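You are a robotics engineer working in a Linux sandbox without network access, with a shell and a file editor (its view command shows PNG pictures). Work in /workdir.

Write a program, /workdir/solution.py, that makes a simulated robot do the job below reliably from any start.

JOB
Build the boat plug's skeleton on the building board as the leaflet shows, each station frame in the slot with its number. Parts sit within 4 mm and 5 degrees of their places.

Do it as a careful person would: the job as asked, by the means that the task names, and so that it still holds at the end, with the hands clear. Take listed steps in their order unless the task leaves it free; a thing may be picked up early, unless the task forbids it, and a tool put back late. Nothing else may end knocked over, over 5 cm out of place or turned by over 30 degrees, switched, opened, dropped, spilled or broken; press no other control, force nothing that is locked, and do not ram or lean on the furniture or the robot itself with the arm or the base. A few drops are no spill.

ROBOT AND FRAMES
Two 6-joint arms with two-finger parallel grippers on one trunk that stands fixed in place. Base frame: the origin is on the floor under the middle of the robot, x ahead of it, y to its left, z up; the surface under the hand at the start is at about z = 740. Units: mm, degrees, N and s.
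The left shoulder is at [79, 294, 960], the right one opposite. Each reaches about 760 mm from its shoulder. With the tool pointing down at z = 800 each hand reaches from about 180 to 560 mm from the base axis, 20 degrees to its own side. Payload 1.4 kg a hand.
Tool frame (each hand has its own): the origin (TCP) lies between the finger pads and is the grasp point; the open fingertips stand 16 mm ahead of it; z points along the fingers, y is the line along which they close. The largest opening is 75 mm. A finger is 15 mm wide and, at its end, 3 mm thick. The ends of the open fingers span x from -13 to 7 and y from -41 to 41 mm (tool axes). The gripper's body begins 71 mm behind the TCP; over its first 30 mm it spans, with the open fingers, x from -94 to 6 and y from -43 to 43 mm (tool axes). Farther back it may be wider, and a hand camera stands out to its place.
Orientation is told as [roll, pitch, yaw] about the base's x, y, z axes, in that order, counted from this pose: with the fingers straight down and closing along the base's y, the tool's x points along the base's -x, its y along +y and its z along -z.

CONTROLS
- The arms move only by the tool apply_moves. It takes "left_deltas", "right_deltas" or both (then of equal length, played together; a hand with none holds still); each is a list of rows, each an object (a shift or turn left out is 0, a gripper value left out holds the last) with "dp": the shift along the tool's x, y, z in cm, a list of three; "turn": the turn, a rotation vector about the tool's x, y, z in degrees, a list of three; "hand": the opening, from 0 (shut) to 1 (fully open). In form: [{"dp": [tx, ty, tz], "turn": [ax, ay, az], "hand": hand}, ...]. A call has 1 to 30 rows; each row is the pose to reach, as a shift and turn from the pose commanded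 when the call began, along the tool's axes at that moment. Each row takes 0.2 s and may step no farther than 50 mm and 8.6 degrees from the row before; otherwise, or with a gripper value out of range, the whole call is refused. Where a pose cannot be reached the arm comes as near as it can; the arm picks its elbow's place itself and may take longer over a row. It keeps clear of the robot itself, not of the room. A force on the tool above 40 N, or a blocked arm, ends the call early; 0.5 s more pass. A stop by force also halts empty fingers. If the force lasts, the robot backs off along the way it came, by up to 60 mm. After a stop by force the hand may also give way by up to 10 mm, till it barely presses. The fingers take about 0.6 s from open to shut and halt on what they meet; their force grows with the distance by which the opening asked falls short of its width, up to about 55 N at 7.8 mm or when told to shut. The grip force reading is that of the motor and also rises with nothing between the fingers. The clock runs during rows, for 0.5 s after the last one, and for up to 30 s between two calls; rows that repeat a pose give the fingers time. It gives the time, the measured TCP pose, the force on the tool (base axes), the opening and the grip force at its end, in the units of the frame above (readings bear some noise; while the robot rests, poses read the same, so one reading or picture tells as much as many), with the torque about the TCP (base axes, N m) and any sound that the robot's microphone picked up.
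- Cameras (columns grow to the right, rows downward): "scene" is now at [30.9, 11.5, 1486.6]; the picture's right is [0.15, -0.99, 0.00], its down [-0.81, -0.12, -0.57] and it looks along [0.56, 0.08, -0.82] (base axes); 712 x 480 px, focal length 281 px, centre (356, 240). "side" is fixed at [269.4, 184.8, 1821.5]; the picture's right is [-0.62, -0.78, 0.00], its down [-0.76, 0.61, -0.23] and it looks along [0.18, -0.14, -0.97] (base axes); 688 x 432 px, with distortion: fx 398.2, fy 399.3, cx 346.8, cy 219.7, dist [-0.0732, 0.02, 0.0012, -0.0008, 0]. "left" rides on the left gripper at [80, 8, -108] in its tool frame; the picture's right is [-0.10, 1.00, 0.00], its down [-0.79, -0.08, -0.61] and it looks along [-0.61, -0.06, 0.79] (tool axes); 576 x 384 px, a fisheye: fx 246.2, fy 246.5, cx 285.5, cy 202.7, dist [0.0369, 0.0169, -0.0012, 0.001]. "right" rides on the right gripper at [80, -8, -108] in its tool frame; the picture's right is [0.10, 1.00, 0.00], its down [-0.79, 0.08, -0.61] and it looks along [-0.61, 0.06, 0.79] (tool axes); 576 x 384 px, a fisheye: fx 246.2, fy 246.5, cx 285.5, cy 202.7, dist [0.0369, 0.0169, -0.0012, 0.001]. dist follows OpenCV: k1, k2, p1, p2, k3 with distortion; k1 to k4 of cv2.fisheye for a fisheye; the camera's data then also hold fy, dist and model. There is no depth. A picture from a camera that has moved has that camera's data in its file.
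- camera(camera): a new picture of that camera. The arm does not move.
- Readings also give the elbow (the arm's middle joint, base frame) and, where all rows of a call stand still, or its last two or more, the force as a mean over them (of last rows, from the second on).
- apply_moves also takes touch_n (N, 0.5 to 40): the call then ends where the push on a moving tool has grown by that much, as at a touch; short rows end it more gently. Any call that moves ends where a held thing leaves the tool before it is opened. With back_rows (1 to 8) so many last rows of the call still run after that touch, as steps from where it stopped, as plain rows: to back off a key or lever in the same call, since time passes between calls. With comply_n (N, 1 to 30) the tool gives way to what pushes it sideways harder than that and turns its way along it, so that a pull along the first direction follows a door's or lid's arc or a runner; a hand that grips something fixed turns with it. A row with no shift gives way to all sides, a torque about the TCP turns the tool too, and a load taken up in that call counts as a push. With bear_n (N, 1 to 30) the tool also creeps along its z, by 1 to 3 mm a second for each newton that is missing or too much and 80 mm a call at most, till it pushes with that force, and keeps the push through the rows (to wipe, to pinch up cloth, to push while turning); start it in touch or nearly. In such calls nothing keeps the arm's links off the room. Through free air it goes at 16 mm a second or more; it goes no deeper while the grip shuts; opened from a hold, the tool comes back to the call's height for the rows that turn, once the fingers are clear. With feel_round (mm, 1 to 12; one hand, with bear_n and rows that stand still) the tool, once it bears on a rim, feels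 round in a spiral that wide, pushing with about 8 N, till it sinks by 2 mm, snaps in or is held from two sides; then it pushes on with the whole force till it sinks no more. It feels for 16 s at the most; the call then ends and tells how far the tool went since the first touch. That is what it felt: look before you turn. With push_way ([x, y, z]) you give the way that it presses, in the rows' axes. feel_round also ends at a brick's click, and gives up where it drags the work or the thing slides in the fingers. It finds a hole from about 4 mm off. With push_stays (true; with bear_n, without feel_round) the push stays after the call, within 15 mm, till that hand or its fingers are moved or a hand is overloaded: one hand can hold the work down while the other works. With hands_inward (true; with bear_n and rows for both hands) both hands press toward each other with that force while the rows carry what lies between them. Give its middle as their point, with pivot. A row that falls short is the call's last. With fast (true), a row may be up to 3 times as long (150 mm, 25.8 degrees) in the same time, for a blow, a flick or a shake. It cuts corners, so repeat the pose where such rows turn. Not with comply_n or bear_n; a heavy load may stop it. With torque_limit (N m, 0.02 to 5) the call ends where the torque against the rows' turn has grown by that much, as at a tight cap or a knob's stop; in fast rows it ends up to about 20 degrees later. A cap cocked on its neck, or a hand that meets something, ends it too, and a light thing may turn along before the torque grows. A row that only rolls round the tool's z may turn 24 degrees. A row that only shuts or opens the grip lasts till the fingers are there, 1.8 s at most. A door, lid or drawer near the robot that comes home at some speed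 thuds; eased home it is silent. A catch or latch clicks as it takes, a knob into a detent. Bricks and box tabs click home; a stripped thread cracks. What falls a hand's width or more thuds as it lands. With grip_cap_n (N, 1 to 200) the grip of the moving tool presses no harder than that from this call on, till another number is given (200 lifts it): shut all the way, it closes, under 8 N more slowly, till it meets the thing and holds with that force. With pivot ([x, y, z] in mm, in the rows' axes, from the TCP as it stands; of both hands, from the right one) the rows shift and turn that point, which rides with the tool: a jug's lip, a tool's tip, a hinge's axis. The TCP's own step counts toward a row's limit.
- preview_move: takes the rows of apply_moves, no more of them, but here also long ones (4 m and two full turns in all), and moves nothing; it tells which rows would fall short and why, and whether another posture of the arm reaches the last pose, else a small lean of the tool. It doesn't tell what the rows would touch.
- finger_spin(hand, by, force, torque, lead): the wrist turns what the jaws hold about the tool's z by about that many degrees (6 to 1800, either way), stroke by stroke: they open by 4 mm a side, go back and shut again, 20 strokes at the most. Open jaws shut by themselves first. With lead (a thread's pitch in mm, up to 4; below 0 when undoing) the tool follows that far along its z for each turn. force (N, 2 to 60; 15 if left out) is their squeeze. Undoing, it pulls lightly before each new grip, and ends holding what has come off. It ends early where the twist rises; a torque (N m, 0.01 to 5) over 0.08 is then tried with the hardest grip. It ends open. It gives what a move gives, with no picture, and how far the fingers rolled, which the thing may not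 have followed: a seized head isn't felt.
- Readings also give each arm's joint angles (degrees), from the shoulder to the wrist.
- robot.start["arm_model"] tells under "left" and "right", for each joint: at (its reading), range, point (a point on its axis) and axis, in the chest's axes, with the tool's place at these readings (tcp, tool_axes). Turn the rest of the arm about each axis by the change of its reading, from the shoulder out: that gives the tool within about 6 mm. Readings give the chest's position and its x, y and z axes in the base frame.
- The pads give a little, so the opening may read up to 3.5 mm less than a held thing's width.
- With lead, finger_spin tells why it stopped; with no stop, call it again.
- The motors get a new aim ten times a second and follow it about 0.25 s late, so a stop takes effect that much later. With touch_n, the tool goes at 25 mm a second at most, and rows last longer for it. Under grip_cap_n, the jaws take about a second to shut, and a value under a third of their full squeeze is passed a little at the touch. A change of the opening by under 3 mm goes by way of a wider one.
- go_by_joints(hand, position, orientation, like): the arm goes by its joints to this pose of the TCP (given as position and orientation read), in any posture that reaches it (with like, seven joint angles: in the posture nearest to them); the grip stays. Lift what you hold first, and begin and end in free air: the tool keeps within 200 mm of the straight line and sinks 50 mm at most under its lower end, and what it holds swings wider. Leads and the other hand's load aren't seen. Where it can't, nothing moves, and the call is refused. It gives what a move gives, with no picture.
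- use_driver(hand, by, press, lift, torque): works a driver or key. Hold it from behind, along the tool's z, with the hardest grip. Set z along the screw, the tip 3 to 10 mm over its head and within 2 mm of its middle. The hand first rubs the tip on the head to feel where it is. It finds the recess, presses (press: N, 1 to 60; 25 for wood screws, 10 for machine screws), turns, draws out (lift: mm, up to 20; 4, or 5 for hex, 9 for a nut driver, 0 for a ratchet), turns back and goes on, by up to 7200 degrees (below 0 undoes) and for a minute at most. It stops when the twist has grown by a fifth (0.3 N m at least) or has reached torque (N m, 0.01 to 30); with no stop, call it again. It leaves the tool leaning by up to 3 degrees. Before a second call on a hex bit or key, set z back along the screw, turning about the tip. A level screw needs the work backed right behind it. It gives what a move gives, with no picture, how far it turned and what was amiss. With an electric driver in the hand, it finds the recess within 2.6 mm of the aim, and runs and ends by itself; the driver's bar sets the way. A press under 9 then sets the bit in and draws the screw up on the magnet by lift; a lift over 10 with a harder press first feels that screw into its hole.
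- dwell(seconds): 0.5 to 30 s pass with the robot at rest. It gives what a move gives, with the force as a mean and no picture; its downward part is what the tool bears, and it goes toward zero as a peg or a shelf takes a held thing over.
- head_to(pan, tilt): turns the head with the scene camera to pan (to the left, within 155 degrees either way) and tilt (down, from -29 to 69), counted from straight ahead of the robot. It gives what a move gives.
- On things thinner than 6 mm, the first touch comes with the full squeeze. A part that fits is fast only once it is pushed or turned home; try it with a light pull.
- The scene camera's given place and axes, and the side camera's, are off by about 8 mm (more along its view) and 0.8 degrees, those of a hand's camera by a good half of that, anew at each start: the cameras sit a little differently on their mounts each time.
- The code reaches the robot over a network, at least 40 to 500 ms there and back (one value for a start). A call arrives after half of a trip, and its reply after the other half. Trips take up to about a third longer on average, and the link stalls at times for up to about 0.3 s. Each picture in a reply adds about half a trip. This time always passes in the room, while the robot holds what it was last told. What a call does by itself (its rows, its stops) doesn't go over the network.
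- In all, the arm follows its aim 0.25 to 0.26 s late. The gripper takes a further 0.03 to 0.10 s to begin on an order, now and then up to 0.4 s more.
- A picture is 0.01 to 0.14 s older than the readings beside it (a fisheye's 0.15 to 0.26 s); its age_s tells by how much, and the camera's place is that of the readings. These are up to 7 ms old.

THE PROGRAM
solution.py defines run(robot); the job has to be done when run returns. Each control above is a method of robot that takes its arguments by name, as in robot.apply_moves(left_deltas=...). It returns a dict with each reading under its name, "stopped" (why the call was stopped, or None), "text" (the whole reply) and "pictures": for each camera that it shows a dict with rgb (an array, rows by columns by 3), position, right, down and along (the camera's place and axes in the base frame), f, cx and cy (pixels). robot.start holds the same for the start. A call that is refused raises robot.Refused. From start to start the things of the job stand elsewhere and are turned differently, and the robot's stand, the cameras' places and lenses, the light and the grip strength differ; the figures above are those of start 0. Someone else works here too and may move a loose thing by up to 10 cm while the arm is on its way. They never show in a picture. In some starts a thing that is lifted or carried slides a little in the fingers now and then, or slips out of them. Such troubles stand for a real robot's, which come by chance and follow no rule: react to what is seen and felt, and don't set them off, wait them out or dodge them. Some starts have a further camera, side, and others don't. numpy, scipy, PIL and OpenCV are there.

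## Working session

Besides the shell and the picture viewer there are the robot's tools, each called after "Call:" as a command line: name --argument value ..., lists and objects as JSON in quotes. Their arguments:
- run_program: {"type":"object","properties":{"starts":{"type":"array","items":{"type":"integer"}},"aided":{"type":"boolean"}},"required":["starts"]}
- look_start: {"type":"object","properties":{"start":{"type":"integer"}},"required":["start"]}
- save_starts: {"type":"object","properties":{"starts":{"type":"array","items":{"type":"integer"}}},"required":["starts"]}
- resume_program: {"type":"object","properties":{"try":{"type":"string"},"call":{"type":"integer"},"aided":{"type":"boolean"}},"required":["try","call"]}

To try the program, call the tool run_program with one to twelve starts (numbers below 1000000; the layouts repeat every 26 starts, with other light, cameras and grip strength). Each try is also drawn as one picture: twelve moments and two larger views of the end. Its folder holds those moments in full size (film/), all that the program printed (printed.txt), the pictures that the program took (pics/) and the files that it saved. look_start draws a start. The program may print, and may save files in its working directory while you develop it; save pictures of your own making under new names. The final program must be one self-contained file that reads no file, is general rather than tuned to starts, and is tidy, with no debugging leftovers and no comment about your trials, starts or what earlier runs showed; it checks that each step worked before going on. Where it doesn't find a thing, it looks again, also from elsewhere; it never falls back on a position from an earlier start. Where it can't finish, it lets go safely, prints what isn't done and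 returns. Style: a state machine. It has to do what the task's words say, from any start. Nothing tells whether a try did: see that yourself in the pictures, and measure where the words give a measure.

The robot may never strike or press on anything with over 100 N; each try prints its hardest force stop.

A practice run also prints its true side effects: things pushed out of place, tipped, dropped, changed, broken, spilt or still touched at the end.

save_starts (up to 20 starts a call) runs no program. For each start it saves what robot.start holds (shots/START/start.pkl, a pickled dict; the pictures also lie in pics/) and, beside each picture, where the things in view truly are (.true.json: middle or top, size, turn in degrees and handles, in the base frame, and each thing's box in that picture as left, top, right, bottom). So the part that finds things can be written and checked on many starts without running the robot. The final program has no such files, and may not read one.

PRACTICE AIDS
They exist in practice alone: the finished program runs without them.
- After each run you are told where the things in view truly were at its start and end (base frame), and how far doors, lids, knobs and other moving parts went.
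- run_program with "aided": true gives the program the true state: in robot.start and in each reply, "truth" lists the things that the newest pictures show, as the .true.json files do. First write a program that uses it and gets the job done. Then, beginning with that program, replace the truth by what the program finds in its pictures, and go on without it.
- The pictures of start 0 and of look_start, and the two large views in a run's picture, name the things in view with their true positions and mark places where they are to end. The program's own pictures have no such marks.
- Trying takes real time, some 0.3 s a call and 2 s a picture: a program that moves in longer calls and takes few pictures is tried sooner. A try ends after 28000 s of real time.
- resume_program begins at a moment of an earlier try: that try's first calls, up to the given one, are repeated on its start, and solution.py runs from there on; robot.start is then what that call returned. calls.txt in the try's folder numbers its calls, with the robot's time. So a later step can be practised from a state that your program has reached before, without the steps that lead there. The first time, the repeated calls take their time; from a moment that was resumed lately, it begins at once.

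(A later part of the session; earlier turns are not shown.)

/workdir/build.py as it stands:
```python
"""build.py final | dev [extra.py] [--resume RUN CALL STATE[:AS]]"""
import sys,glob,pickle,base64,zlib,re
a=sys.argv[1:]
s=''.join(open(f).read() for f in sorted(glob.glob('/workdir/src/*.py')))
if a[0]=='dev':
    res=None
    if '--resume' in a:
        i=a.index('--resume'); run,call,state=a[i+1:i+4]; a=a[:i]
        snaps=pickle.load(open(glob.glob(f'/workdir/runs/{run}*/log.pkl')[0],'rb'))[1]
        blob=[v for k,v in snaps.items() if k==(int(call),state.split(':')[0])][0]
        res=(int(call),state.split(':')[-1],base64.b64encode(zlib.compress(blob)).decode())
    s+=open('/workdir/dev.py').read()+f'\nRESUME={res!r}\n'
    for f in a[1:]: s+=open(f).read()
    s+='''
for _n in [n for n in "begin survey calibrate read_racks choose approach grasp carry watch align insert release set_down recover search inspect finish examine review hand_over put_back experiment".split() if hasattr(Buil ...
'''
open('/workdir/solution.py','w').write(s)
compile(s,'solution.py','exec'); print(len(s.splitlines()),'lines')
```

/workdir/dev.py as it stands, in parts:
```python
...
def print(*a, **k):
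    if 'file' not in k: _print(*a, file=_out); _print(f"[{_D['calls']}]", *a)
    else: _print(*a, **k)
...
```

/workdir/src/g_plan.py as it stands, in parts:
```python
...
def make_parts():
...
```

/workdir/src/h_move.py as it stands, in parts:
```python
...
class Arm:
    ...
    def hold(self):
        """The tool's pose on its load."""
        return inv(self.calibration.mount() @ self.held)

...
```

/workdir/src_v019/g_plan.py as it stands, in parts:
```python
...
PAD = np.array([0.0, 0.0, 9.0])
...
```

```bash
cd /workdir; cat src/i_bench.py
```

```text
# ---------------------------------------------------------------------------
# What is known of the table, and the views that keep it up to date
# ---------------------------------------------------------------------------

class Bench:
    """The things on the table. The board, as first seen, sets the frame for all the rest."""

    def __init__(self):
        self.parts = make_parts()
        self.frames = [part for part in self.parts if part.shape in FRAMES]
        self.steps = make_steps(self.parts)
        self.board, self.leaflet, self.area = None, None, None
        self.racks, self.unread_racks = [], []

    def things(self, *without):
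        """All that has a known place, as (shape, pose)."""
        things = [(BOARD, self.board), (LEAFLET, self.leaflet), *((RACK, T) for T in self.racks),
                  *((FULL_RACK, T) for T in self.unread_racks),
                  *((part.shape, part.pose) for part in self.parts if part not in without)]
        return [(shape, T) for shape, T in things if T is not None and shape not in without]

    def obstacles(self, *without):
        return Obstacles(self.things(*without))

    def skeleton(self):
        """The board with the parts that stand fast in it, in its own frame; and all the other things."""
        steps = [step for step in self.steps if step.filled and not step.filled.slender and not step.base]
        return ([(BOARD, SAME)] + [(step.filled.shape, step.place) for step in steps],
                self.things(BOARD, *(step.filled for step in steps)))

    def place(self, step):
        """A step's place in the board's frame."""
        return step.base.place @ step.place if step.base else step.place

    def goal(self, step):
        """Where a step's part has to go, given where its base truly sits."""
        return (step.base.filled.pose if step.base else self.board) @ step.place

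    def loose(self):
        """The parts that are neither in the skeleton nor in a rack."""
        return [part for part in self.parts if not part.seated and not part.slotted
                and (part not in self.frames or len(self.racks) * len(RACK_SLOTS) == len(self.frames))]

    def in_place(self, step, part):
        off = between(self.board @ self.place(step), part.pose)
        return np.linalg.norm(off[:3]) < 3.2 and np.linalg.norm(off[3:]) < 4

    def seat(self, part):
        """Counts a part as seated if it sits in an open place of its own; tells whether it does."""
        for step in self.steps:
            if part in step.choice and not step.filled and self.in_place(step, part):
                step.filled, part.seated, part.slotted, part.fallen = part, True, False, False
                break
        return part.seated

    def covered(self, step):
        """Whether other parts rest on this step's."""
        beneath = not step.filled.slender and not step.base
        return any(other.base is step or (beneath and other.filled.slender) for other in self.steps if other.filled)

    def likely_poses(self, part, views, around=None):
        """Where some views show the colour of a lost part: anywhere within reach, or around a point."""
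        traces = [Traces(view, part.colour, self.things(part)) for view in views]
        low, high = np.c_[self.area + ((-30, -60), (70, 60)), (TABLE, TABLE + 150)]
        if around is not None:
            low, high = np.maximum(low, around - 60), np.minimum(high, around + 60)
        return likely_poses(part.shape, traces, low, high)

    def pinpoint(self, part, views, guesses):
        """The pose, near one of the guesses or turned over from it, that best lays the part on the views; or None."""
        shape, others, tried, results = part.shape, self.things(part), [], []
        turn = 2.5 if part.slender else 5
        for T in [half_turned(shape, T, axis) for T in guesses for axis in (0 * UP, *np.eye(3))]:
            points = carry(T, shape.cloud(10))
            if len(tried) == 12 or any(tree.query(points)[0].max() < 6 for tree in tried):
                continue
            tried.append(cKDTree(carry(T, shape.cloud(3))))
            for size in (1, 0.5, 0.25):
                spread, scores = spread_at(spread_of(4, 4, 4, turn, 6, turn) * size ** 2, pose(-shape.middle)), []
                for view in views[::1 if size != 0.5 else -1]:
                    fit = view.fit([(shape, SAME)], T, spread, others)
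                    if fit.score > 0.3:
                        T, spread = fit.place, np.linalg.inv((fit.stiffness + np.linalg.inv(fit.cov)) / 2)
                    scores.append((fit.score * fit.count, fit.count))
            found, count = np.sum(scores, 0)
            results.append((found / (count + 30), T))
        score, T = max(results, key=lambda r: r[0], default=(0, None))
        return T if score > 0.4 else None


class View:
    """A picture from a camera whose pose is known."""

    SPACING, GOOD_SCORE = 1.5, 0.5

    def __init__(self, bench, picture, camera):
        self.bench, self.picture, self.camera, self.placed = bench, picture, camera, False

    def foreground(self):
        """What rides with the camera, as (shape, pose in the camera)."""
        return []

    def doubt(self, T):
        """The spread that the camera's own uncertainty adds to a pose."""
        return spread_of(1, 1, 1.5, 0.4, 0.4, 0.4)

    def fit(self, bodies, T, spread, others):
        """Fits bodies that lie about at T, among other things; also gives their pose on the table."""
        back = inv(self.camera)
        others = [(shape, back @ B) for shape, B in others] + self.foreground()
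        fit = Fit(self.picture, bodies, back @ T, spread + self.doubt(T), others, back[:3, 2], self.SPACING)
        fit.place = self.camera @ fit.pose
        return fit

    def top_view(self, things):
        return TopView(self.picture, self.camera, things + [(shape, self.camera @ T) for shape, T in self.foreground()])

    def fit_part(self, part, T, spread):
        """Fits one part. A slender one is slid along its length if its ends are not where they should be."""
        fits = []
        for distance in sorted(range(-104, 105, 8), key=abs):
            fit = self.fit([(part.shape, SAME)], nudged(T, part.slide(distance)), spread, self.bench.things(part))
            backing = fit.backing(part.slide(1)) if part.slender and fit.score > 0.35 else 0
            if not fits and not 0 < backing < 0.6:
                return fit
            fits.append((fit.score + 0.5 * backing - abs(distance) / 1000, fit))
        return max(fits, key=lambda f: f[0])[1]

    def fit_standing(self, part, T, shift):
        return self.fit_part(part, T, table_spread(T, shift, shift * (0.5 if part.slender else 2.5)))

    def confirm(self, part):
        """The fit of a part about where it was last seen, or None if it is not there."""
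        if part.fallen:
            fits = [self.fit_part(part, part.pose, spread_at(spread_of(1, 1, 1, 1, 1, 1), pose(-part.shape.middle)))]
        else:
            fits = [self.fit_standing(part, part.pose, 3)]
            if part.shape not in FRAMES and not (part.slender and fits[0].score > self.GOOD_SCORE):
                fits.append(self.fit_standing(part, half_turned(part.shape, part.pose), 3))
        fit = max(fits, key=lambda f: f.score * min(1, f.count / 25))
        return fit if fit.score > self.GOOD_SCORE - 0.15 * part.fallen and fit.count > 15 else None

    def seek(self, part, top_view):
        """The fit of a part wherever the picture shows it, or None."""
        fits = [(overlap, self.fit_standing(part, T, 4)) for overlap, T in top_view.candidates(part.shape, part.colour)]
        fits = [(overlap + fit.score, fit) for overlap, fit in fits if fit.score > self.GOOD_SCORE and fit.count > 15]
        merit, fit = max(fits, key=lambda f: f[0], default=(0, None))
        return fit if merit > 1.1 else None

    def find(self, parts):
        """Brings the poses of the standing ones of these parts up to date; gives back those not shown."""
        missing = []
        for part in (part for part in parts if not part.fallen):
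            fit = self.confirm(part) if part.pose is not None else None
            if fit:
                part.pose = put_down(part.shape, fit.place)
            else:
                missing.append(part)
        for part in sorted(missing, key=lambda p: -np.prod(np.sort(p.shape.high - p.shape.low)[1:])):
            fit = self.seek(part, self.top_view(self.bench.things(*missing)))
            if fit:
                part.pose = put_down(part.shape, fit.place)
                missing.remove(part)
        return missing


class HeadView(View):
    """A picture of the head's camera, placed by the board in it."""

    def __init__(self, bench, link):
        picture = link.picture("scene")
        super().__init__(bench, picture, picture.told)
        poses = [bench.board] if bench.board is not None else [
            T for _, T in self.top_view([]).candidates(BOARD, "wood", most=2)]
        bodies, others = bench.skeleton()
        fits = [self.fit(bodies, T, table_spread(T, 12, 2), others) for T in poses]
        fit = max(fits, key=lambda f: f.score, default=None)
        if fit and fit.score > (0.8 if bench.board is None else 0.5):
            if bench.board is None:
                bench.board = levelled(fit.place)
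            self.camera, self.placed = bench.board @ inv(fit.pose), True

    def doubt(self, T):
        if self.placed:
            return super().doubt(T)
        return spread_at(spread_of(5, 5, 9, 0.6, 0.6, 0.6), inv(self.camera) @ T)

    def find_leaflet(self):
        guess = self.bench.board @ pose((150, 0, 0))
        fit = self.fit([(LEAFLET, SAME)], guess, spread_of(40, 80, 1, 0.5, 0.5, 10), self.bench.things())
        self.bench.leaflet = levelled(fit.place) if fit.score > 0.3 else self.bench.board @ pose((100, 0, 0))

    def find_area(self):
        """The part of the table on which things may be stood: from its near edge to the board."""
        bench = self.bench
        x, y, _ = np.array([carry(T, shape.middle) for shape, T in bench.things(LEAFLET)]).T
        near = self.top_view([]).near_edge(x.min()) + 15
        bench.area = np.array([(near, y.min() - 70), (bench.board[0, 3] + 60, y.max() + 70)])

    def find_racks(self):
        bench = self.bench
        bodies = [(RACK, SAME)] + [(FRAMES[1], slot) for slot in RACK_SLOTS]
        while len(bench.racks) + len(bench.unread_racks) < len(FRAMES) / len(RACK_SLOTS):
            fits = [self.fit(bodies, T, table_spread(T, 6, 10), bench.things())
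                    for _, T in self.top_view(bench.things()).candidates(FULL_RACK, "wood")]
            fit = max(fits, key=lambda f: f.score, default=None)
            if fit is None or fit.score < 0.35:
                return False
            turn = 180 * round(yaw_of(inv(bench.board) @ fit.place) / 180)
            bench.unread_racks.append(nudged(levelled(fit.place), (0, 0, 0, 0, 0, turn)))
        return True


class HandView(View):
    """A picture of a hand's camera. What it shows of fixed things corrects the arm's calibration."""

    SPACING = 2.5

    def __init__(self, bench, arm, neighbour):
        self.arm, self.neighbour = arm, neighbour
        self.calibration, self.posture = arm.calibration, arm.posture
        self.width, self.beside = round(arm.width), neighbour.shapes()
        self.calibration.arrive(self.posture)
        super().__init__(bench, arm.link.picture(arm.hand), self.calibration.camera(self.posture))

    def gripper(self):
        return [(shape, inv(self.calibration.mount())) for shape in gripper_shapes(self.width)]

    def foreground(self):
        shapes = self.gripper() + [(shape, inv(self.camera) @ T) for shape, T in self.beside]
        return shapes + ([(self.arm.load.shape, self.arm.held)] if self.arm.load else [])

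    def sight(self, T):
        return lambda state: inv(self.calibration.camera(self.posture, state)) @ T

    def doubt(self, T):
        if self.placed:
            return spread_of(0.2, 0.2, 0.2, 0.1, 0.1, 0.1)
        return self.calibration.expect(self.sight(T))[2]

    def learn(self, sight, fit):
        self.calibration.learn(sight, fit)
        self.camera = self.calibration.camera(self.posture)

    def learn_from(self, fit):
        """Takes in the fit of a thing on the table; gives where the thing then lies."""
        self.learn(self.sight(self.camera @ fit.guess), fit)
        return self.camera @ fit.pose

    def sight_fingers(self):
        def sight(state):
            return inv(self.calibration.mount(state))

        guess, _, spread = self.calibration.expect(sight)
        (fingers, _), body = self.gripper()
        fit = Fit(self.picture, [(fingers, SAME)], guess, spread, [body], self.camera[2, :3], 2)
        if fit.score > 0.4:
            self.learn(sight, fit)

    def sight_board(self, pressed=False):
        """Places the camera by the board. An arm that presses is bent, and learns nothing from it."""
        bench = self.bench
        bend = spread_at(spread_of(3, 3, 4, 0.7, 0.7, 0.7), inv(self.camera) @ bench.board) * pressed
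        bodies, others = bench.skeleton()
        if self.neighbour.load:
            others.append((self.neighbour.load.shape, self.neighbour.load_pose))
        fit = self.fit(bodies, bench.board, bend, others)
        if fit.score < 0.5 or fit.count < 60:
            return False
        if pressed:
            self.camera, self.placed = bench.board @ inv(fit.pose), True
        else:
            self.learn_from(fit)
        return True

    def sight_load(self):
        """Measures how the load sits in the fingers; tells whether it is seen there.

        A flat part is seen edge-on, which tells little of its place between the pads: there the
        picture overrules what is known only if it plainly shows that the part has slid.
        """
        arm, back = self.arm, inv(self.camera)
        others = self.gripper() + [(shape, back @ T) for shape, T in self.bench.things()]
        for shift, turn in ((0.15, 0.1) if arm.load.flat else (2, 1.5), (6, 6)):
            fit = Fit(self.picture, [(arm.load.shape, SAME)], arm.held, arm.slack(shift, turn), others, back[:3, 2], 2)
            if fit.score > 0.35:
                arm.held = fit.pose
                return True
        return False

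    def sight_neighbours_load(self, T, doubt=0.0):
        """The pose of the other arm's load, which should lie at T, give or take that arm's own doubt; or None."""
        arm = self.neighbour
        for shift, turn in ((3, 2.5), (8, 8)):
            fit = self.fit_part(arm.load, T, arm.slack(shift, turn) + doubt)
            if fit.score > 0.5:
                return fit.place
        return None

    def sight_seated(self, part, seat):
        """Measures where a part sits that has only the play of its seat; tells whether it is seen there."""
        guess = nudged(seat, between(seat, part.pose) * (0, part.slender, 0, 0, 0, 0))
        spread = spread_of(0.6, 1.5, 0.7, 0.3, 2, 0.3) if part.slender else spread_of(0.7, 1.5, 0.8, 1.5, 1.5, 1.5)
        fit = self.fit([(part.shape, SAME)], guess, spread, self.bench.things(part))
        seen = fit.score > 0.45 and fit.count > 20
        if seen:
            part.pose = fit.place
        return seen

    def read_rack(self, rack):
        """Tells the frames in a rack apart by their outlines."""
        bench = self.bench
        others = [(shape, T) for shape, T in bench.things() if T is not rack]
        bodies = [(RACK, SAME)] + [(FRAMES[1], slot) for slot in RACK_SLOTS]
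        place = levelled(self.fit(bodies, rack, table_spread(rack, 2, 1), others).place)
        unknown = [part for part in bench.frames if part.pose is None and not part.seated]
        shapes = [FRAMES[1]] * len(RACK_SLOTS)
        for _ in range(2):
            standing = [(shape, place @ slot) for shape, slot in zip(shapes, RACK_SLOTS)]
            scores = np.array([[self.fit([(part.shape, SAME)], T, table_spread(T, 1, 0.5),
                                         others + [(RACK, place)] + standing[:n] + standing[n + 1:]).score
                                for part in unknown] for n, (_, T) in enumerate(standing)])
            slots, chosen = linear_sum_assignment(scores, maximize=True)
            shapes = [unknown[k].shape for k in chosen]
        if scores[slots, chosen].min() < 0.5:
            return False
        for slot, k in zip(RACK_SLOTS, chosen):
            unknown[k].pose, unknown[k].slotted = place @ slot, True
        bench.racks.append(place)
        bench.unread_racks = [T for T in bench.unread_racks if T is not rack]
        return True
```

```bash
cd /workdir; cat lib2.py | head -60; python3 build.py dev >/dev/null; python3 h2.py 187 181 183 214 2>&1 | tail -50
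```

```text
import pickle,json,glob,time,sys
for f in sorted(glob.glob('/workdir/src/*.py')): exec(compile(open(f).read(),f,'exec'))
from cam import start,truth
np.set_printoptions(precision=2,suppress=True,linewidth=200)
I4=np.eye(4)
def draw(pic,outs,sc=2,rot180=True):
    im=cv2.resize(pic.rgb,None,fx=sc,fy=sc,interpolation=cv2.INTER_CUBIC); im=(255*(im/255.)**.8).astype(np.uint8)
    for o,T in outs:
        if not len(o): continue
        px=o.pixels(T); f,w=o.match(T,2.); m=np.abs(o.misses(T,f))
        for q,a,b in zip(px,w,m):
            c=(255,0,255) if a<.3 or b>1.5 else (0,0,255) if b<.6 else (255,255,0)
            x,y=np.round((q+.5)*sc-.5).astype(int); im[y:y+2,x:x+2]=c
    return im[::-1,::-1].copy() if rot180 and pic.fisheye else im
def tile(ims,cols,f='/workdir/v/a.png'):
    h=max(i.shape[0] for i in ims);w=max(i.shape[1] for i in ims)
    M=np.zeros((h*((len(ims)+cols-1)//cols),w*cols,3),np.uint8)
    for k,i in enumerate(ims): M[h*(k//cols):h*(k//cols)+i.shape[0],w*(k%cols):w*(k%cols)+i.shape[1]]=i
    cv2.imwrite(f,M[...,::-1])
 [  -0.21   -0.91    0.37  753.91]
 [   0.      0.      0.      1.  ]]
left 417 9 0
right 417 86 0
left 424 34 0
right 424 88 0
12.0 34.0 [ 620 -265  760][ 81  24 -46] 16.1 inf 300 [ 574.74 -317.43  746.52] 686.0
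12.0 34.0 [ 582 -275  774][-81 -24 134] 17.8 inf 282 [ 547.68 -325.66  767.52] 726.0
12.0 34.0 [ 580 -272  775][-73 -19 113] 16.5 inf 130 [ 535.13 -313.95  776.97] 744.0
12.0 34.0 [ 580 -269  776][-68 -12  94] 12.1 inf 50 [ 528.14 -219.12  777.17] 750.0
12.0 34.0 [ 580 -266  776][-65  -4  75] 10.5 inf 151 [ 542.57 -209.05  774.3 ] 751.0
12.0 34.0 [ 581 -263  776][-65   4  57] 10.0 inf 239 [ 556.41 -206.24  767.74] 750.0
12.0 34.0 [ 583 -261  776][-68  12  39] 10.7 inf 302 [ 568.62 -205.53  762.11] 734.0
12.0 21.0 [ 581 -273  774][-77 -22 124] 16.6 inf 186 [ 543.48 -324.52  771.55] 736.0
12.0 21.0 [ 580 -271  775][-70 -16 103] 15.0 inf 47 [ 521.93 -301.41  780.09] 748.0
12.0 21.0 [ 580 -268  776][-66  -9  84] 11.2 inf 107 [ 538.09 -213.75  785.12] 754.0
12.0 21.0 [ 581 -265  776][-65   0  66] 10.1 inf 180 [ 551.45 -206.07  777.88] 757.0
12.0 21.0 [ 582 -262  776][-66   8  48] 10.2 inf 239 [ 564.15 -203.78  769.68] 742.0
12.0 34.0 [ 581 -265  776][  65    0 -114] 12.1 inf 97 [ 525.99 -291.05  789.86] 752.0
12.0 34.0 [ 580 -268  776][ 66   9 -96] 10.8 inf 204 [ 539.7  -302.09  773.22] 741.0
12.0 34.0 [ 580 -271  775][ 70  16 -77] 12.2 inf 348 [ 546.3  -310.49  767.2 ] 724.0
12.0 34.0 [ 581 -273  774][ 77  22 -56] 14.6 inf 462 [ 555.65 -317.09  759.67] 707.0
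12.0 21.0 [ 581 -265  776][  65    0 -114] 12.1 inf 70 [ 522.84 -293.47  795.39] 757.0
12.0 21.0 [ 580 -268  776][ 66   9 -96] 10.8 inf 198 [ 541.64 -301.96  776.96] 741.0
12.0 21.0 [ 580 -271  775][ 70  16 -77] 12.2 inf 330 [ 549.39 -310.06  769.11] 724.0
12.0 21.0 [ 581 -273  774][ 77  22 -56] 14.6 inf 455 [ 558.19 -317.48  762.96] 707.0
12.0 34.0 [ 640 -216  760][-66   8  48] 10.2 inf 186 [ 589.62 -171.09  759.95] 727.0
12.0 34.0 [ 581 -239  781][-77 -22 124] 18.1 inf 133 [ 542.78 -267.67  770.9 ] 742.0
12.0 34.0 [ 580 -236  782][-70 -16 103] 14.6 inf 208 [ 540.14 -214.04  777.07] 754.0
12.0 34.0 [ 580 -233  783][-66  -9  84] 11.2 inf 294 [ 545.13 -206.99  777.52] 757.0
12.0 34.0 [ 581 -230  783][-65   0  66] 10.1 inf 335 [ 552.5  -196.84  774.88] 758.0
12.0 34.0 [ 583 -227  783][-66   8  48] 10.2 inf 357 [ 564.42 -184.96  770.16] 749.0
12.0 21.0 [ 581 -239  781][-77 -22 124] 18.1 inf 122 [ 542.06 -271.54  775.79] 742.0
12.0 21.0 [ 580 -236  782][-70 -16 103] 14.6 inf 224 [ 542.55 -213.96  787.45] 755.0
12.0 21.0 [ 580 -233  783][-66  -9  84] 11.2 inf 346 [ 547.19 -204.9   788.47] 761.0
12.0 21.0 [ 581 -230  783][-65   0  66] 10.1 inf 347 [ 555.08 -198.76  784.18] 764.0
12.0 21.0 [ 583 -227  783][-66   8  48] 10.2 inf 339 [ 563.81 -187.68  778.81] 749.0
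12.0 34.0 [ 581 -230  783][  65    0 -114] 13.6 inf 163 [ 542.89 -216.24  772.63] 758.0
12.0 34.0 [ 580 -233  783][ 66   9 -96] 10.8 inf 100 [ 541.09 -238.46  771.59] 748.0
12.0 34.0 [ 580 -236  782][ 70  16 -77] 12.5 inf 160 [ 546.74 -291.81  772.01] 731.0
12.0 21.0 [ 581 -230  783][  65    0 -114] 13.6 inf 151 [ 544.72 -215.62  780.54] 764.0
12.0 21.0 [ 580 -233  783][ 66   9 -96] 10.8 inf 82 [ 539.91 -239.17  777.23] 748.0
12.0 21.0 [ 580 -236  782][ 70  16 -77] 12.5 inf 119 [ 544.12 -297.01  773.81] 731.0
12.0 34.0 [ 608 -211  775][-66  -9  84] 11.2 inf 315 [ 564.52 -196.12  769.45] 750.0
12.0 34.0 [ 608 -208  775][-65   0  66] 10.1 inf 294 [ 573.61 -173.44  766.79] 751.0
12.0 34.0 [ 610 -205  775][-66   8  48] 10.2 inf 267 [ 588.75 -164.34  760.47] 741.0
12.0 21.0 [ 608 -210  775][-65  -4  75] 10.5 inf 226 [ 566.82 -183.97  773.99] 755.0
12.0 21.0 [ 609 -207  775][-65   4  57] 10.0 inf 173 [ 574.38 -167.71  770.41] 750.0
12.0 34.0 [ 608 -208  775][  65    0 -114] 14.2 inf 323 [ 564.89 -204.96  766.68] 751.0
12.0 21.0 [ 608 -208  775][  65    0 -114] 14.2 inf 262 [ 563.47 -204.49  773.11] 756.0
```

```bash
cd /workdir; cat src/f_find.py; cat build.py; cat dev.py
```

```text
# ---------------------------------------------------------------------------
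# Finding things on the table by colour and silhouette
# ---------------------------------------------------------------------------

CELL = 2.0
GRID_CORNER, GRID_SIZE = np.array([-20.0, -800.0]), (500, 800)
GRID = np.dstack([np.moveaxis(np.indices(GRID_SIZE), 0, -1) * CELL + GRID_CORNER, np.full(GRID_SIZE, TABLE)])
HUES = {"wood": (-7, 32, 0.14), "mahogany": (-23.5, -9, 0.22), "red": (-50, -23.5, 0.22),
        "green": (88, 150, 0.17), "blue": (165, 205, 0.25)}


def coloured(tones, colour):
    """Where tones, counted from those of the table, are of a colour. Wood is either pine or brown."""
    light, warm, green = np.moveaxis(tones, -1, 0)
    low, high, least = HUES.get(colour, HUES["wood"])
    hue = (np.degrees(np.arctan2(green, warm)) + 90) % 360 - 90
    least = np.where(light > 0.25, 0.6 * least, least - 0.1 * np.minimum(light, 0))
    mask = (np.hypot(warm, green) > least) & (hue > low) & (hue < high)
    return mask if colour in HUES else mask & ((warm - 2.5 * green > 0.34) == (colour == "brown"))


def murky(tones):
    """Where tones are too dark and grey to tell anything: the robot's own body, or deep shadow."""
    return (tones[..., 0] < -0.6) & (np.linalg.norm(tones[..., 1:], axis=-1) < 0.25)


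def cells(points):
    index = np.round((points[..., :2] - GRID_CORNER) / CELL).astype(int)
    return np.clip(index[..., 0], 0, GRID_SIZE[0] - 1), np.clip(index[..., 1], 0, GRID_SIZE[1] - 1)


def grown(image, radius):
    return cv2.dilate(image, np.ones((2 * int(radius / CELL) + 1,) * 2, np.uint8))


def resting(shape, x, y, yaw):
    """The pose of a shape that stands on the table with its middle over (x, y)."""
    middle = rot([0, 0, yaw]) @ shape.middle
    return pose((x - middle[0], y - middle[1], TABLE), (0, 0, yaw))


def put_down(shape, T):
    """The pose nearest to T in which the shape stands on the table."""
    return resting(shape, *carry(T, shape.middle)[:2], yaw_of(T))


def half_turned(shape, T, axis=UP):
    return T @ pose(shape.middle, 180 * axis) @ pose(-shape.middle)


class TopView:
    """A picture redrawn on the plane of the table, without the known things in it."""

    def __init__(self, picture, camera, known=()):
        self.eye = camera[:3, 3]
        points = carry(inv(camera), GRID)
        self.tones = cv2.remap(picture.tones, picture.project(points).astype(np.float32), None, cv2.INTER_LINEAR)
        hidden = np.zeros(GRID_SIZE, np.uint8)
        for shape, T in known:
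            self.paint(hidden, shape, T)
        self.seen = picture.shows(points, 2) & (grown(hidden, 4) == 0)
        sample = self.tones[self.seen & (np.abs(GRID[..., 0] - 470) < 230) & (np.abs(GRID[..., 1]) < 580)]
        self.table_tones = np.log(COLOURS["table"]) @ TONES
        if len(sample) > 100:
            sample = sample[sample[:, 0] > np.percentile(sample[:, 0], 75) - 0.7]
            self.table_tones = np.median(sample[sample[:, 1] < np.percentile(sample[:, 1], 70)], 0)
        self.tones -= self.table_tones
        self.seen &= ~murky(self.tones)

    def paint(self, mask, shape, T, corner=(0, 0)):
        V = carry(T, shape.vertices)
        spots = self.eye + (V - self.eye) * (self.eye[2] - TABLE) / np.maximum(self.eye[2] - V[:, 2:], 10)
        spots = np.round(8 * ((spots[:, :2] - GRID_CORNER) / CELL - corner)[:, ::-1]).astype(np.int32)
        facing = ((shape.anchors - carry(inv(T), self.eye)) * shape.normals).sum(1) < 0
        for triangle in spots[shape.triangles[facing[shape.triangles[:, 3]], :3]]:
            cv2.fillConvexPoly(mask, triangle, 1, shift=3)
        return mask

    def near_edge(self, start):
        """The x at which the table ends, going toward the robot from `start`; at most 80 mm from there."""
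        profile = np.median(self.tones[:, np.abs(GRID[0, :, 1]) < 500], 1)
        change, x = np.linalg.norm((profile[6:] - profile[:-6]) * (1, 2, 2), axis=1), GRID[3:-3, 0, 0]
        edges = x[(change > 0.25) & (x < start) & (x > start - 80)]
        return edges.max() if len(edges) else start - 15

    def blobs(self, colour, least):
        mask = (self.seen & coloured(self.tones, colour)).astype(np.uint8)
        mask = cv2.morphologyEx(mask, cv2.MORPH_CLOSE, np.ones((3, 3), np.uint8))
        count, labels, stats, _ = cv2.connectedComponentsWithStats(mask)
        return [np.argwhere(labels == n) for n in range(1, count) if stats[n, 4] * CELL ** 2 >= least]

    def candidates(self, shape, colour, most=4):
        """Poses of the shape on the table that explain a blob of its colour: (overlap, pose), best first."""
        span = shape.high - shape.low
        size = np.sort(span)
        found = []
        for blob in self.blobs(colour, 0.3 * size[0] * size[2] * min(1, 20 / size[0])):
            middle = blob.mean(0)
            spreads, axes = np.linalg.eigh(np.cov(blob.T))
            if not 0.06 * size[2] < CELL * math.sqrt(spreads[1]) < size[2]:
                continue
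            corner = np.maximum(blob.min(0) - int(size[2] / 3), 0)
            seen = self.seen[tuple(slice(a, b) for a, b in zip(corner, blob.max(0) + int(size[2] / 3)))]
            wanted = np.zeros(seen.shape, bool)
            wanted[tuple((blob - corner).T)] = True
            lengthwise = math.degrees(math.atan2(axes[1, 1], axes[0, 1]))
            for turn in range(0, 360, 180 if size[2] > 250 else 20):
                yaw = lengthwise + turn - 90 * (span[1] > span[0])
                spot = GRID_CORNER + CELL * middle
                spot += (self.eye[:2] - spot) * span[2] / 2 / (self.eye[2] - TABLE)
                for _ in range(3):
                    T = resting(shape, *spot, yaw)
                    drawn = (self.paint(np.zeros(seen.shape, np.uint8), shape, T, corner) > 0) & (seen | wanted)
                    if not drawn.any():
                        break
                    spot = spot + 0.85 * CELL * (middle - corner - np.argwhere(drawn).mean(0))
                found.append(((drawn & wanted).sum() / (drawn | wanted).sum(), T))
        return [f for f in sorted(found, key=lambda f: -f[0])[:most] if f[0] > 0.35]


class Traces:
    """A view's vote on where a lost part is: for its colour where nothing known has it, against other colours."""

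    def __init__(self, view, colour, things):
        self.picture, self.back = view.picture, inv(view.camera)
        rows, columns = np.indices(self.picture.rgb.shape[:2])[:, ::2, ::2]
        rays = self.picture.rays(np.stack([columns, rows], -1))
        scene = [(shape, self.back @ T) for shape, T in things] + view.foreground()
        depth, expected = cast(rays.reshape(-1, 3), scene, self.back[:3, 2])
        self.depth, expected = depth.reshape(rows.shape), expected.reshape(rays.shape) - np.log(COLOURS["table"]) @ TONES
        printed = (self.depth < 1e5) & (np.linalg.norm(expected[..., 1:], axis=-1) < 0.15)
        known = cv2.dilate((coloured(expected, colour) | printed).astype(np.uint8), np.ones((3, 3), np.uint8))
        tones = cv2.GaussianBlur(self.picture.tones, (0, 0), 0.8)[::2, ::2] - view.top_view(things).table_tones
        self.votes = np.where(coloured(tones, colour), 1.0 - known, murky(tones) - 1.0) * self.picture.shows(rays, 2)

    def at(self, points):
        """The votes at points in the camera; none where a known thing stands before them."""
        column, row = np.moveaxis(np.round(self.picture.project(points) / 2).astype(int), -1, 0)
        pixel = np.clip(row, 0, self.votes.shape[0] - 1), np.clip(column, 0, self.votes.shape[1] - 1)
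        return self.votes[pixel] * (np.linalg.norm(points, axis=-1) < self.depth[pixel] + 6) * (points[..., 2] > 10)

    def support(self, shape, poses):
        """The votes within the shape's silhouette, at each of the poses."""
        points, normals = shape.patches()
        poses = self.back @ poses
        points, normals = carry(poses, points), normals @ np.swapaxes(poses[:, :3, :3], 1, 2)
        return (self.at(points) * np.maximum(-(unit(points) * normals).sum(-1), 0)).mean(1)


def likely_poses(shape, traces, low, high):
    """Poses, in any attitude, that get the most votes within a box: random tries, bettered by shrinking steps."""
    random = np.random.default_rng(0)

    def placed(middles, turns):
        poses = pose(np.clip(middles, low, high), turns) @ pose(-shape.middle)
        lowest = (poses[:, 2, :3] @ shape.vertices.T).min(1) + poses[:, 2, 3]
        return shifted(poses, UP * np.maximum(TABLE - lowest, 0)[:, None])

    def votes(poses):
        return sum(trace.support(shape, poses) for trace in traces)

    spots = random.uniform(low, high, (200000, 3))
    spots = spots[np.argsort(-sum(trace.at(carry(trace.back, spots)) for trace in traces))[:200]]
    turns = (about(2, random.uniform(0, 360, 4000)) @ Rotation.from_rotvec(random.normal(0, 0.25, (4000, 3))).as_matrix()
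             @ random.choice(Rotation.create_group("O").as_matrix(), 4000))
    poses = placed(random.choice(spots, 4000), turns)
    merits, size = votes(poses), np.linalg.norm(shape.high - shape.low)
    for step, count in zip(np.geomspace(0.25, 0.02, 36), np.geomspace(120, 16, 36).astype(int)):
        poses = poses[np.argsort(-merits)[:count]]
        steps = random.normal(0, step, (12, count, 6)) * (random.random((12, count, 6)) < 0.5)
        steps[0] = 0
        tries = poses @ pose(shape.middle + 0.4 * size * steps[..., :3],
                             Rotation.from_rotvec(1.5 * steps[..., 3:].reshape(-1, 3)).as_matrix().reshape(12, count, 3, 3))
        tries = placed(tries[..., :3, 3].reshape(-1, 3), tries[..., :3, :3].reshape(-1, 3, 3))
        merits = votes(tries).reshape(12, count)
        poses, merits = tries.reshape(12, count, 4, 4)[merits.argmax(0), np.arange(count)], merits.max(0)
    return [poses[n] for n in np.argsort(-merits) if merits[n] > max(0.7 * merits.max(), 0.03)]


def table_spread(T, shift, yaw, lift=0.3, tilt=0.3):
    """The spread, along T's own axes, of a thing that rests on something level."""
    axes = np.kron(np.eye(2), T[:3, :3].T)
    return axes @ spread_of(shift, shift, lift, tilt, tilt, yaw) @ axes.T


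def spread_at(spread, T):
    """The spread of a frame, told for the pose T that rides in it."""
    J = np.array([between(T, nudged(np.eye(4), 0.01 * e) @ T) for e in np.eye(6)]).T / 0.01
    return J @ spread @ J.T


def levelled(T, height=TABLE):
    return pose((T[0, 3], T[1, 3], height), (0, 0, yaw_of(T)))


"""build.py final | dev [extra.py] [--resume RUN CALL STATE[:AS]]"""
import sys,glob,pickle,base64,zlib,re
a=sys.argv[1:]
s=''.join(open(f).read() for f in sorted(glob.glob('/workdir/src/*.py')))
if a[0]=='dev':
    res=None
    if '--resume' in a:
        i=a.index('--resume'); run,call,state=a[i+1:i+4]; a=a[:i]
        snaps=pickle.load(open(glob.glob(f'/workdir/runs/{run}*/log.pkl')[0],'rb'))[1]
        blob=[v for k,v in snaps.items() if k==(int(call),state.split(':')[0])][0]
        res=(int(call),state.split(':')[-1],base64.b64encode(zlib.compress(blob)).decode())
    s+=open('/workdir/dev.py').read()+f'\nRESUME={res!r}\n'
    for f in a[1:]: s+=open(f).read()
    s+='''
for _n in [n for n in "begin survey calibrate read_racks choose approach grasp carry watch align insert release set_down recover search inspect finish examine review hand_over put_back experiment".split() if hasattr(Builder,n)]: _state(_n)
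'''
open('/workdir/solution.py','w').write(s)
compile(s,'solution.py','exec'); print(len(s.splitlines()),'lines')


# ============================ DEV ONLY ============================
import pickle, io, base64, time, zlib
np.set_printoptions(precision=2, suppress=True, linewidth=220)
_D = dict(calls=0, pics=0, t0=time.time(), log=[], builder=None, stop=None, fits=[])
def _globals(b):
    g = {k: v for k, v in globals().items() if isinstance(v, Shape) or (isinstance(v, type) and v.__module__ == Builder.__module__)}
    g.update({f'F{k}': f for k, f in enumerate(FRAMES)})
    return g
def snapshot(b):
    names = {id(v): k for k, v in _globals(b).items()}
    names[id(b.link)] = 'link'
    names.update({id(p.grips): f'grips{k}' for k, p in enumerate(b.bench.parts)})
    names.update({id(p.spare_grips): f'spare{k}' for k, p in enumerate(b.bench.parts)})
    class P(pickle.Pickler):
        def persistent_id(s, o): return names.get(id(o))
    f = io.BytesIO(); P(f).dump(b); return f.getvalue()
def restore(blob, link):
    g = _globals(None); g['link'] = link
    fresh = make_parts()
    g.update({f'grips{k}': p.grips for k, p in enumerate(fresh)})
    g.update({f'spare{k}': p.spare_grips for k, p in enumerate(fresh)})
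    class U(pickle.Unpickler):
        def persistent_load(s, k): return g[k]
    b = U(io.BytesIO(blob)).load()
    for p, q in zip(b.bench.parts, fresh):
        p.colour = q.colour
        for k, v in vars(q).items():
            if not hasattr(p, k): setattr(p, k, copy.copy(v) if isinstance(v, list) else v)
    for k, v in dict(leads=[], reviewed=True).items():
        if not hasattr(b, k): setattr(b, k, v)
    for st in b.bench.steps:
        if isinstance(st.base, Part): st.base = b.bench.steps[10]
    for a in b.arms.values():
        if not hasattr(a, 'grip'): a.grip = b.plan.grip if b.plan else None
    if link is not None: link.arms = list(b.arms.values())
    return b
_out = io.StringIO()
def say(*a): print("   ", *a, file=_out)
_print = print
def print(*a, **k):
    if 'file' not in k: _print(*a, file=_out); _print(f"[{_D['calls']}]", *a)
    else: _print(*a, **k)
_call = Link.call
def call(self, control, **k):
    try: r = _call(self, control, **k)
    except Setback as e:
        _D['calls'] += 'refused' not in str(e); say('STOPPED', e); raise
    _D['calls'] += 1
    if control == 'camera':
        _D['pics'] += 1
        d = r['pictures'][k['camera']]
        _D['log'].append(dict(call=_D['calls'], cam=k['camera'], pic={a: b for a, b in d.items() if a != 'rgb'}, read={a: b for a, b in self.readings.items() if a not in ('pictures', 'text', 'arm_model')}, truth=r.get('truth'), snap=snapshot(_D['builder']) if _D['builder'] else None))
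        cv2.imwrite(f"p{_D['calls']:04d}.png", np.asarray(d['rgb'])[..., ::-1])
    return r
Link.call = call
_settle = Arm.settle
def settle(self, postures, *a, **k):
    _settle(self, postures, *a, **k)
    say('settle', self.hand, 'dq', self.posture - postures[-1], 'd', self.tool[:3, 3] - self.calibration.tool(postures[-1])[:3, 3], 'F', self.link.readings[self.hand + '_ft_force'])
Arm.settle = settle
def _wrap(cls, name, after):
    f = getattr(cls, name)
    def w(self, *a, **k):
        n = len(_D['fits']); r = f(self, *a, **k); after(self, a, r, _D['fits'][n:]); return r
    w.__name__ = name
    setattr(cls, name, w)
_fit = Fit.__init__
def fit_init(self, *a, **k):
    _fit(self, *a, **k); _D['fits'].append((self.score, self.count, self.step, np.sqrt(np.diag(self.cov))))
Fit.__init__ = fit_init
def _fs(F, n=2): return ' | '.join(f'{s:.2f}/{c} {st} sd{sd}' for s, c, st, sd in F[:n])
_wrap(HandView, 'sight_board', lambda s, a, r, F: say(f"p{_D['calls']} board", _fs(F)))
_wrap(HandView, 'sight_fingers', lambda s, a, r, F: say(f"p{_D['calls']} fingers", _fs(F)))
_wrap(HandView, 'sight_load', lambda s, a, r, F: say(f"p{_D['calls']} load", _fs(F)))
_wrap(HandView, 'confirm', lambda s, a, r, F: say(f"p{_D['calls']} confirm", a[0].name, _fs(F)))
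_wrap(HandView, 'read_rack', lambda s, a, r, F: say(f"p{_D['calls']} rack", r, np.array([f[0] for f in F[1 + len(F) // 2:]]).reshape(3, -1).tolist().__repr__()[:0], np.array([f[0] for f in F[1 + len(F) // 2:]]).reshape(3, -1).round(2).tolist()))
_wrap(View, 'find', lambda s, a, r, F: say(f"p{_D['calls']} find missing", [p.name for p in r], [round(f[0], 2) for f in F][:30]))
_wrap(HandView, 'sight_seated', lambda s, a, r, F: say(f"p{_D['calls']} seated", a[0].name, _fs(F)))
_wrap(Builder, 'look_at_seat', lambda s, a, r, F: say('>>>> at', between(r[1], r[0]), 'F', s.link.readings[s.arm.hand + '_ft_force']))
def _true_board(bench):
    x, y = bench.board[:2, 3]
    return np.array([440 + 50 * round((x - 440) / 50), 50 * round(y / 50), 740.])
def _true_of(bench, link, part, T, tr):
    W = bench.board; c = carry(inv(W) @ T, part.shape.middle)
    f5 = _D.setdefault('W', _true_board(bench))
    t = min(tr, key=lambda t: np.linalg.norm(t['centre'] - f5 - c))
    return f"TRUTH {t['name'][:8]} est-true {(c - (t['centre'] - f5)).round(1)} tilt {t['tilt']} {tilt_of(T):.1f} yaw {(yaw_of(inv(W) @ T) - t['yaw'] - 90 + 90) % 180 - 90:.1f}"
def _truth(s, a, r, F):
    tr = _D['log'][-1]['truth']
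    if tr and s.arm.load: say(_true_of(s.bench, s.arm.link, s.arm.load, s.camera @ s.arm.held, tr), 'w', s.arm.width)
_wrap(HandView, 'sight_load', _truth)
def _truth2(s, a, r, F):
    tr = _D['log'][-1]['truth']
    say(f"p{_D['calls']} side", _fs(F), _true_of(s.bench, s.arm.link, s.neighbour.load, r, tr) if tr and r is not None else '')
_wrap(HandView, 'sight_neighbours_load', _truth2)
_wrap(Arm, 'outlook', lambda s, a, r, F: say('outlook', _desc(s.calibration.tool(r)) if r is not None else None))
_wrap(Builder, 'inspect', lambda s, a, r, F: say('>>>> FINAL', s.plan.part.name, between(s.bench.board @ s.bench.place([t for t in s.bench.steps if t.filled is s.plan.part][0]), s.plan.part.pose)))
def _desc(T):
    e = Rotation.from_matrix(T[:3, :3] @ DOWN).as_euler('xyz', degrees=True); return f'{T[:3, 3].round().astype(int)}{e.round().astype(int)}'
def _plan(s, a, r, F):
    p = s.plan
    if r == s.approach: say('plan', p.part.name, p.hand, round(p.cost, 1), 'final' if p.final else 'PASS ' + _desc(p.target @ p.next_grip.hold) if p.next_grip else 'RELAY', _desc(p.part.pose @ p.grip.entry), _desc(p.target @ p.grip.hold))
_wrap(Builder, 'choose', _plan)
def _replan(s, a, p, F):
    if p: say('replan', p.hand, round(p.cost, 1), 'final' if p.final else 'PASS' if p.next_grip else 'RELAY', _desc(p.target @ p.grip.hold))
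_wrap(Builder, 'replan', _replan)
def _pin(s, a, r, F):
    tr = _D['log'][-1]['truth']
    say('PINPOINT', a[0].name, len(a[2]), len(F), 'best', np.sort(np.array([f[0] for f in F]).reshape(-1, 3, len(a[1]))[:, 2].mean(1))[::-1][:4], None if r is None else (carry(r, a[0].shape.middle), r[2, :3], _true_of(s, None, a[0], r, tr) if tr else ''))
_wrap(Bench, 'pinpoint', _pin)
_wrap(Bench, 'likely_poses', lambda s, a, r, F: say('likely', a[0].name, len(r), [(carry(T, a[0].shape.middle), T[2, :3]) for T in r[:1]]))
class Halt(BaseException): pass
def _state(name):
    f = getattr(Builder, name)
    def w(self):
        print(f"[{_D['calls']}] t={self.link.readings['t']:.0f} {name} {self.plan.part.name if self.plan else ''} cpu={time.process_time() - _D['cpu']:.0f} real={time.time() - _D['t0']:.0f}", file=_out)
        _D['snaps'][_D['calls'], name] = snapshot(self); _D['fits'].clear()
        if _D['stop'] and _D['stop'](self, name): raise Halt
        return f(self)
    w.__name__ = name
    setattr(Builder, name, w)
def run(robot):
    _D.update(calls=0, pics=0, t0=time.time(), cpu=time.process_time(), log=[], snaps={})
    try:
        if RESUME:
            _D['calls'] = RESUME[0]
            b = restore(zlib.decompress(base64.b64decode(RESUME[2])), Link(robot))
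        else: b = Builder(robot)
        _D['builder'] = b
        b.run(getattr(b, RESUME[1]) if RESUME else b.begin)
    except Halt: pass
    finally:
        pickle.dump((_D['log'], _D['snaps']), open('log.pkl', 'wb'))
        open('dev.txt', 'w').write(_out.getvalue())
        print('calls', _D['calls'], 'pics', _D['pics'], 'real', round(time.time() - _D['t0']))
```

```bash
cd /workdir; cat > h3.py <<'E'
exec(open('lib2.py').read())
P=make_parts()
for p in P[:3]+P[4:5]+P[8:9]+P[10:]:
    g=p.spare_grips
    print(p.name,'std',len(p.grips.cost),'spare',len(g.cost))
    pads=(g.hold[:,:3,:]@np.r_[PAD,1]).round(1)
    import collections
    c=collections.Counter((tuple(a),round(w),round(o)) for a,w,o in zip(pads.tolist(),g.width,g.opening))
    print('   ',' '.join(f"{k[0]}w{k[1]}/{k[2]}:{v}" for k,v in list(c.items())[:24]))
E
python3 h3.py
```

```text
bow block std 216 spare 319
    (0.0, -6.0, 9.0)w28/50:22 (0.0, -6.0, 9.0)w28/37:24 (0.0, 6.0, 9.0)w28/50:19 (0.0, 6.0, 9.0)w28/37:23 (-5.0, 0.0, 9.0)w34/56:23 (-5.0, 0.0, 9.0)w34/43:23 (5.0, 0.0, 9.0)w34/56:20 (5.0, 0.0, 9.0)w34/43:21 (0.0, 8.0, 33.0)w66/75:144
stern block std 341 spare 630
    (0.0, -6.0, 9.0)w50/72:19 (0.0, -6.0, 9.0)w50/59:19 (0.0, 6.0, 9.0)w50/72:19 (0.0, 6.0, 9.0)w50/59:19 (0.0, -4.0, 33.0)w65/75:72 (0.0, -4.0, 33.0)w65/74:72 (0.0, 4.0, 33.0)w65/75:60 (0.0, 4.0, 33.0)w65/74:60 (0.0, 0.0, 11.0)w30/52:44 (0.0, 0.0, 11.0)w30/39:44 (-36.0, 0.0, 30.0)w30/52:51 (-36.0, 0.0, 30.0)w30/39:51 (36.0, 0.0, 30.0)w30/52:50 (36.0, 0.0, 30.0)w30/39:50
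frame 1 std 518 spare 500
    (0.0, -3.5, 10.0)w60/75:14 (0.0, -3.5, 10.0)w60/69:14 (0.0, 3.5, 10.0)w60/75:14 (0.0, 3.5, 10.0)w60/69:14 (21.9, -3.5, 60.0)w30/39:2 (21.9, 3.5, 60.0)w30/39:2 (-21.9, -3.5, 60.0)w30/39:2 (-21.9, 3.5, 60.0)w30/39:2 (0.0, 0.0, 12.0)w12/34:36 (0.0, 0.0, 12.0)w12/21:36 (-38.0, 0.0, 29.0)w12/34:49 (-38.0, 0.0, 29.0)w12/21:49 (38.0, 0.0, 29.0)w12/34:49 (38.0, 0.0, 29.0)w12/21:49 (-18.0, 0.0, 58.0)w12/34:42 (-18.0, 0.0, 58.0)w12/21:42 (18.0, 0.0, 58.0)w12/34:42 (18.0, 0.0, 58.0)w12/21:42
frame 3 std 417 spare 424
    (0.0, -3.5, 10.0)w60/75:12 (0.0, -3.5, 10.0)w60/69:12 (0.0, 3.5, 10.0)w60/75:12 (0.0, 3.5, 10.0)w60/69:12 (28.2, -3.5, 60.0)w43/52:2 (28.2, 3.5, 60.0)w43/52:2 (-28.2, -3.5, 60.0)w43/52:2 (-28.2, 3.5, 60.0)w43/52:2 (0.0, 0.0, 12.0)w12/34:28 (0.0, 0.0, 12.0)w12/21:28 (-38.0, 0.0, 29.0)w12/34:45 (-38.0, 0.0, 29.0)w12/21:45 (38.0, 0.0, 29.0)w12/34:45 (38.0, 0.0, 29.0)w12/21:45 (-18.0, 0.0, 58.0)w12/34:33 (-18.0, 0.0, 58.0)w12/21:33 (18.0, 0.0, 58.0)w12/34:33 (18.0, 0.0, 58.0)w12/21:33
stringer std 3932 spare 1488
    (-17.7, -124.0, 7.0)w14/36:49 (-17.7, -124.0, 7.0)w14/23:49 (-11.7, -124.0, 7.0)w14/36:50 (-11.7, -124.0, 7.0)w14/23:50 (-12.6, -100.0, 7.0)w14/36:36 (-12.5, -100.0, 7.0)w14/36:4 (-12.6, -100.0, 7.0)w14/23:36 (-12.5, -100.0, 7.0)w14/23:4 (-6.6, -100.0, 7.0)w14/36:38 (-6.6, -100.0, 7.0)w14/23:38 (-8.5, -76.0, 7.0)w14/36:34 (-8.5, -76.0, 7.0)w14/23:34 (-2.5, -76.0, 7.0)w14/36:34 (-2.5, -76.0, 7.0)w14/23:34 (-5.6, -52.0, 7.0)w14/36:26 (-5.6, -52.0, 7.0)w14/23:26 (0.4, -52.0, 7.0)w14/36:29 (0.4, -52.0, 7.0)w14/23:29 (-3.7, -28.0, 7.0)w14/36:25 (-3.7, -28.0, 7.0)w14/23:25 (2.3, -28.0, 7.0)w14/36:27 (2.3, -28.0, 7.0)w14/23:27 (-3.0, -4.0, 7.0)w14/36:28 (-3.0, -4.0, 7.0)w14/23:28
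keel batten std 3324 spare 1450
    (-3.0, -110.0, 10.4)w21/43:47 (-3.0, -110.0, 10.4)w21/30:47 (3.0, -110.0, 10.4)w21/43:47 (3.0, -110.0, 10.4)w21/30:47 (-3.0, -80.0, 12.1)w24/46:33 (-3.0, -80.0, 12.1)w24/33:33 (3.0, -80.0, 12.1)w24/46:33 (3.0, -80.0, 12.1)w24/33:33 (-3.0, -55.0, 13.6)w27/49:28 (-3.0, -55.0, 13.6)w27/36:28 (3.0, -55.0, 13.6)w27/49:28 (3.0, -55.0, 13.6)w27/36:28 (-3.0, -5.0, 14.0)w28/50:20 (-3.0, -5.0, 14.0)w28/37:20 (3.0, -5.0, 14.0)w28/50:20 (3.0, -5.0, 14.0)w28/37:20 (-3.0, 34.0, 14.0)w28/50:22 (-3.0, 34.0, 14.0)w28/37:22 (3.0, 34.0, 14.0)w28/50:22 (3.0, 34.0, 14.0)w28/37:22 (-3.0, 60.0, 12.3)w25/47:24 (-3.0, 60.0, 12.3)w25/34:24 (3.0, 60.0, 12.3)w25/47:24 (3.0, 60.0, 12.3)w25/34:24
rudder std 288 spare 576
    (-3.5, 11.0, 21.0)w42/64:72 (-3.5, 11.0, 21.0)w42/51:72 (3.5, 11.0, 21.0)w42/64:72 (3.5, 11.0, 21.0)w42/51:72 (-3.5, 0.0, 7.0)w38/60:72 (-3.5, 0.0, 7.0)w38/47:72 (3.5, 0.0, 7.0)w38/60:72 (3.5, 0.0, 7.0)w38/47:72
fin std 557 spare 828
    (-3.5, -2.0, 27.5)w55/75:72 (-3.5, -2.0, 27.5)w55/64:72 (-3.5, 12.0, 27.5)w55/75:72 (-3.5, 12.0, 27.5)w55/64:72 (-3.5, 26.0, 27.5)w55/75:63 (-3.5, 26.0, 27.5)w55/64:63 (3.5, -2.0, 27.5)w55/75:72 (3.5, -2.0, 27.5)w55/64:72 (3.5, 12.0, 27.5)w55/75:72 (3.5, 12.0, 27.5)w55/64:72 (3.5, 26.0, 27.5)w55/75:63 (3.5, 26.0, 27.5)w55/64:63
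```

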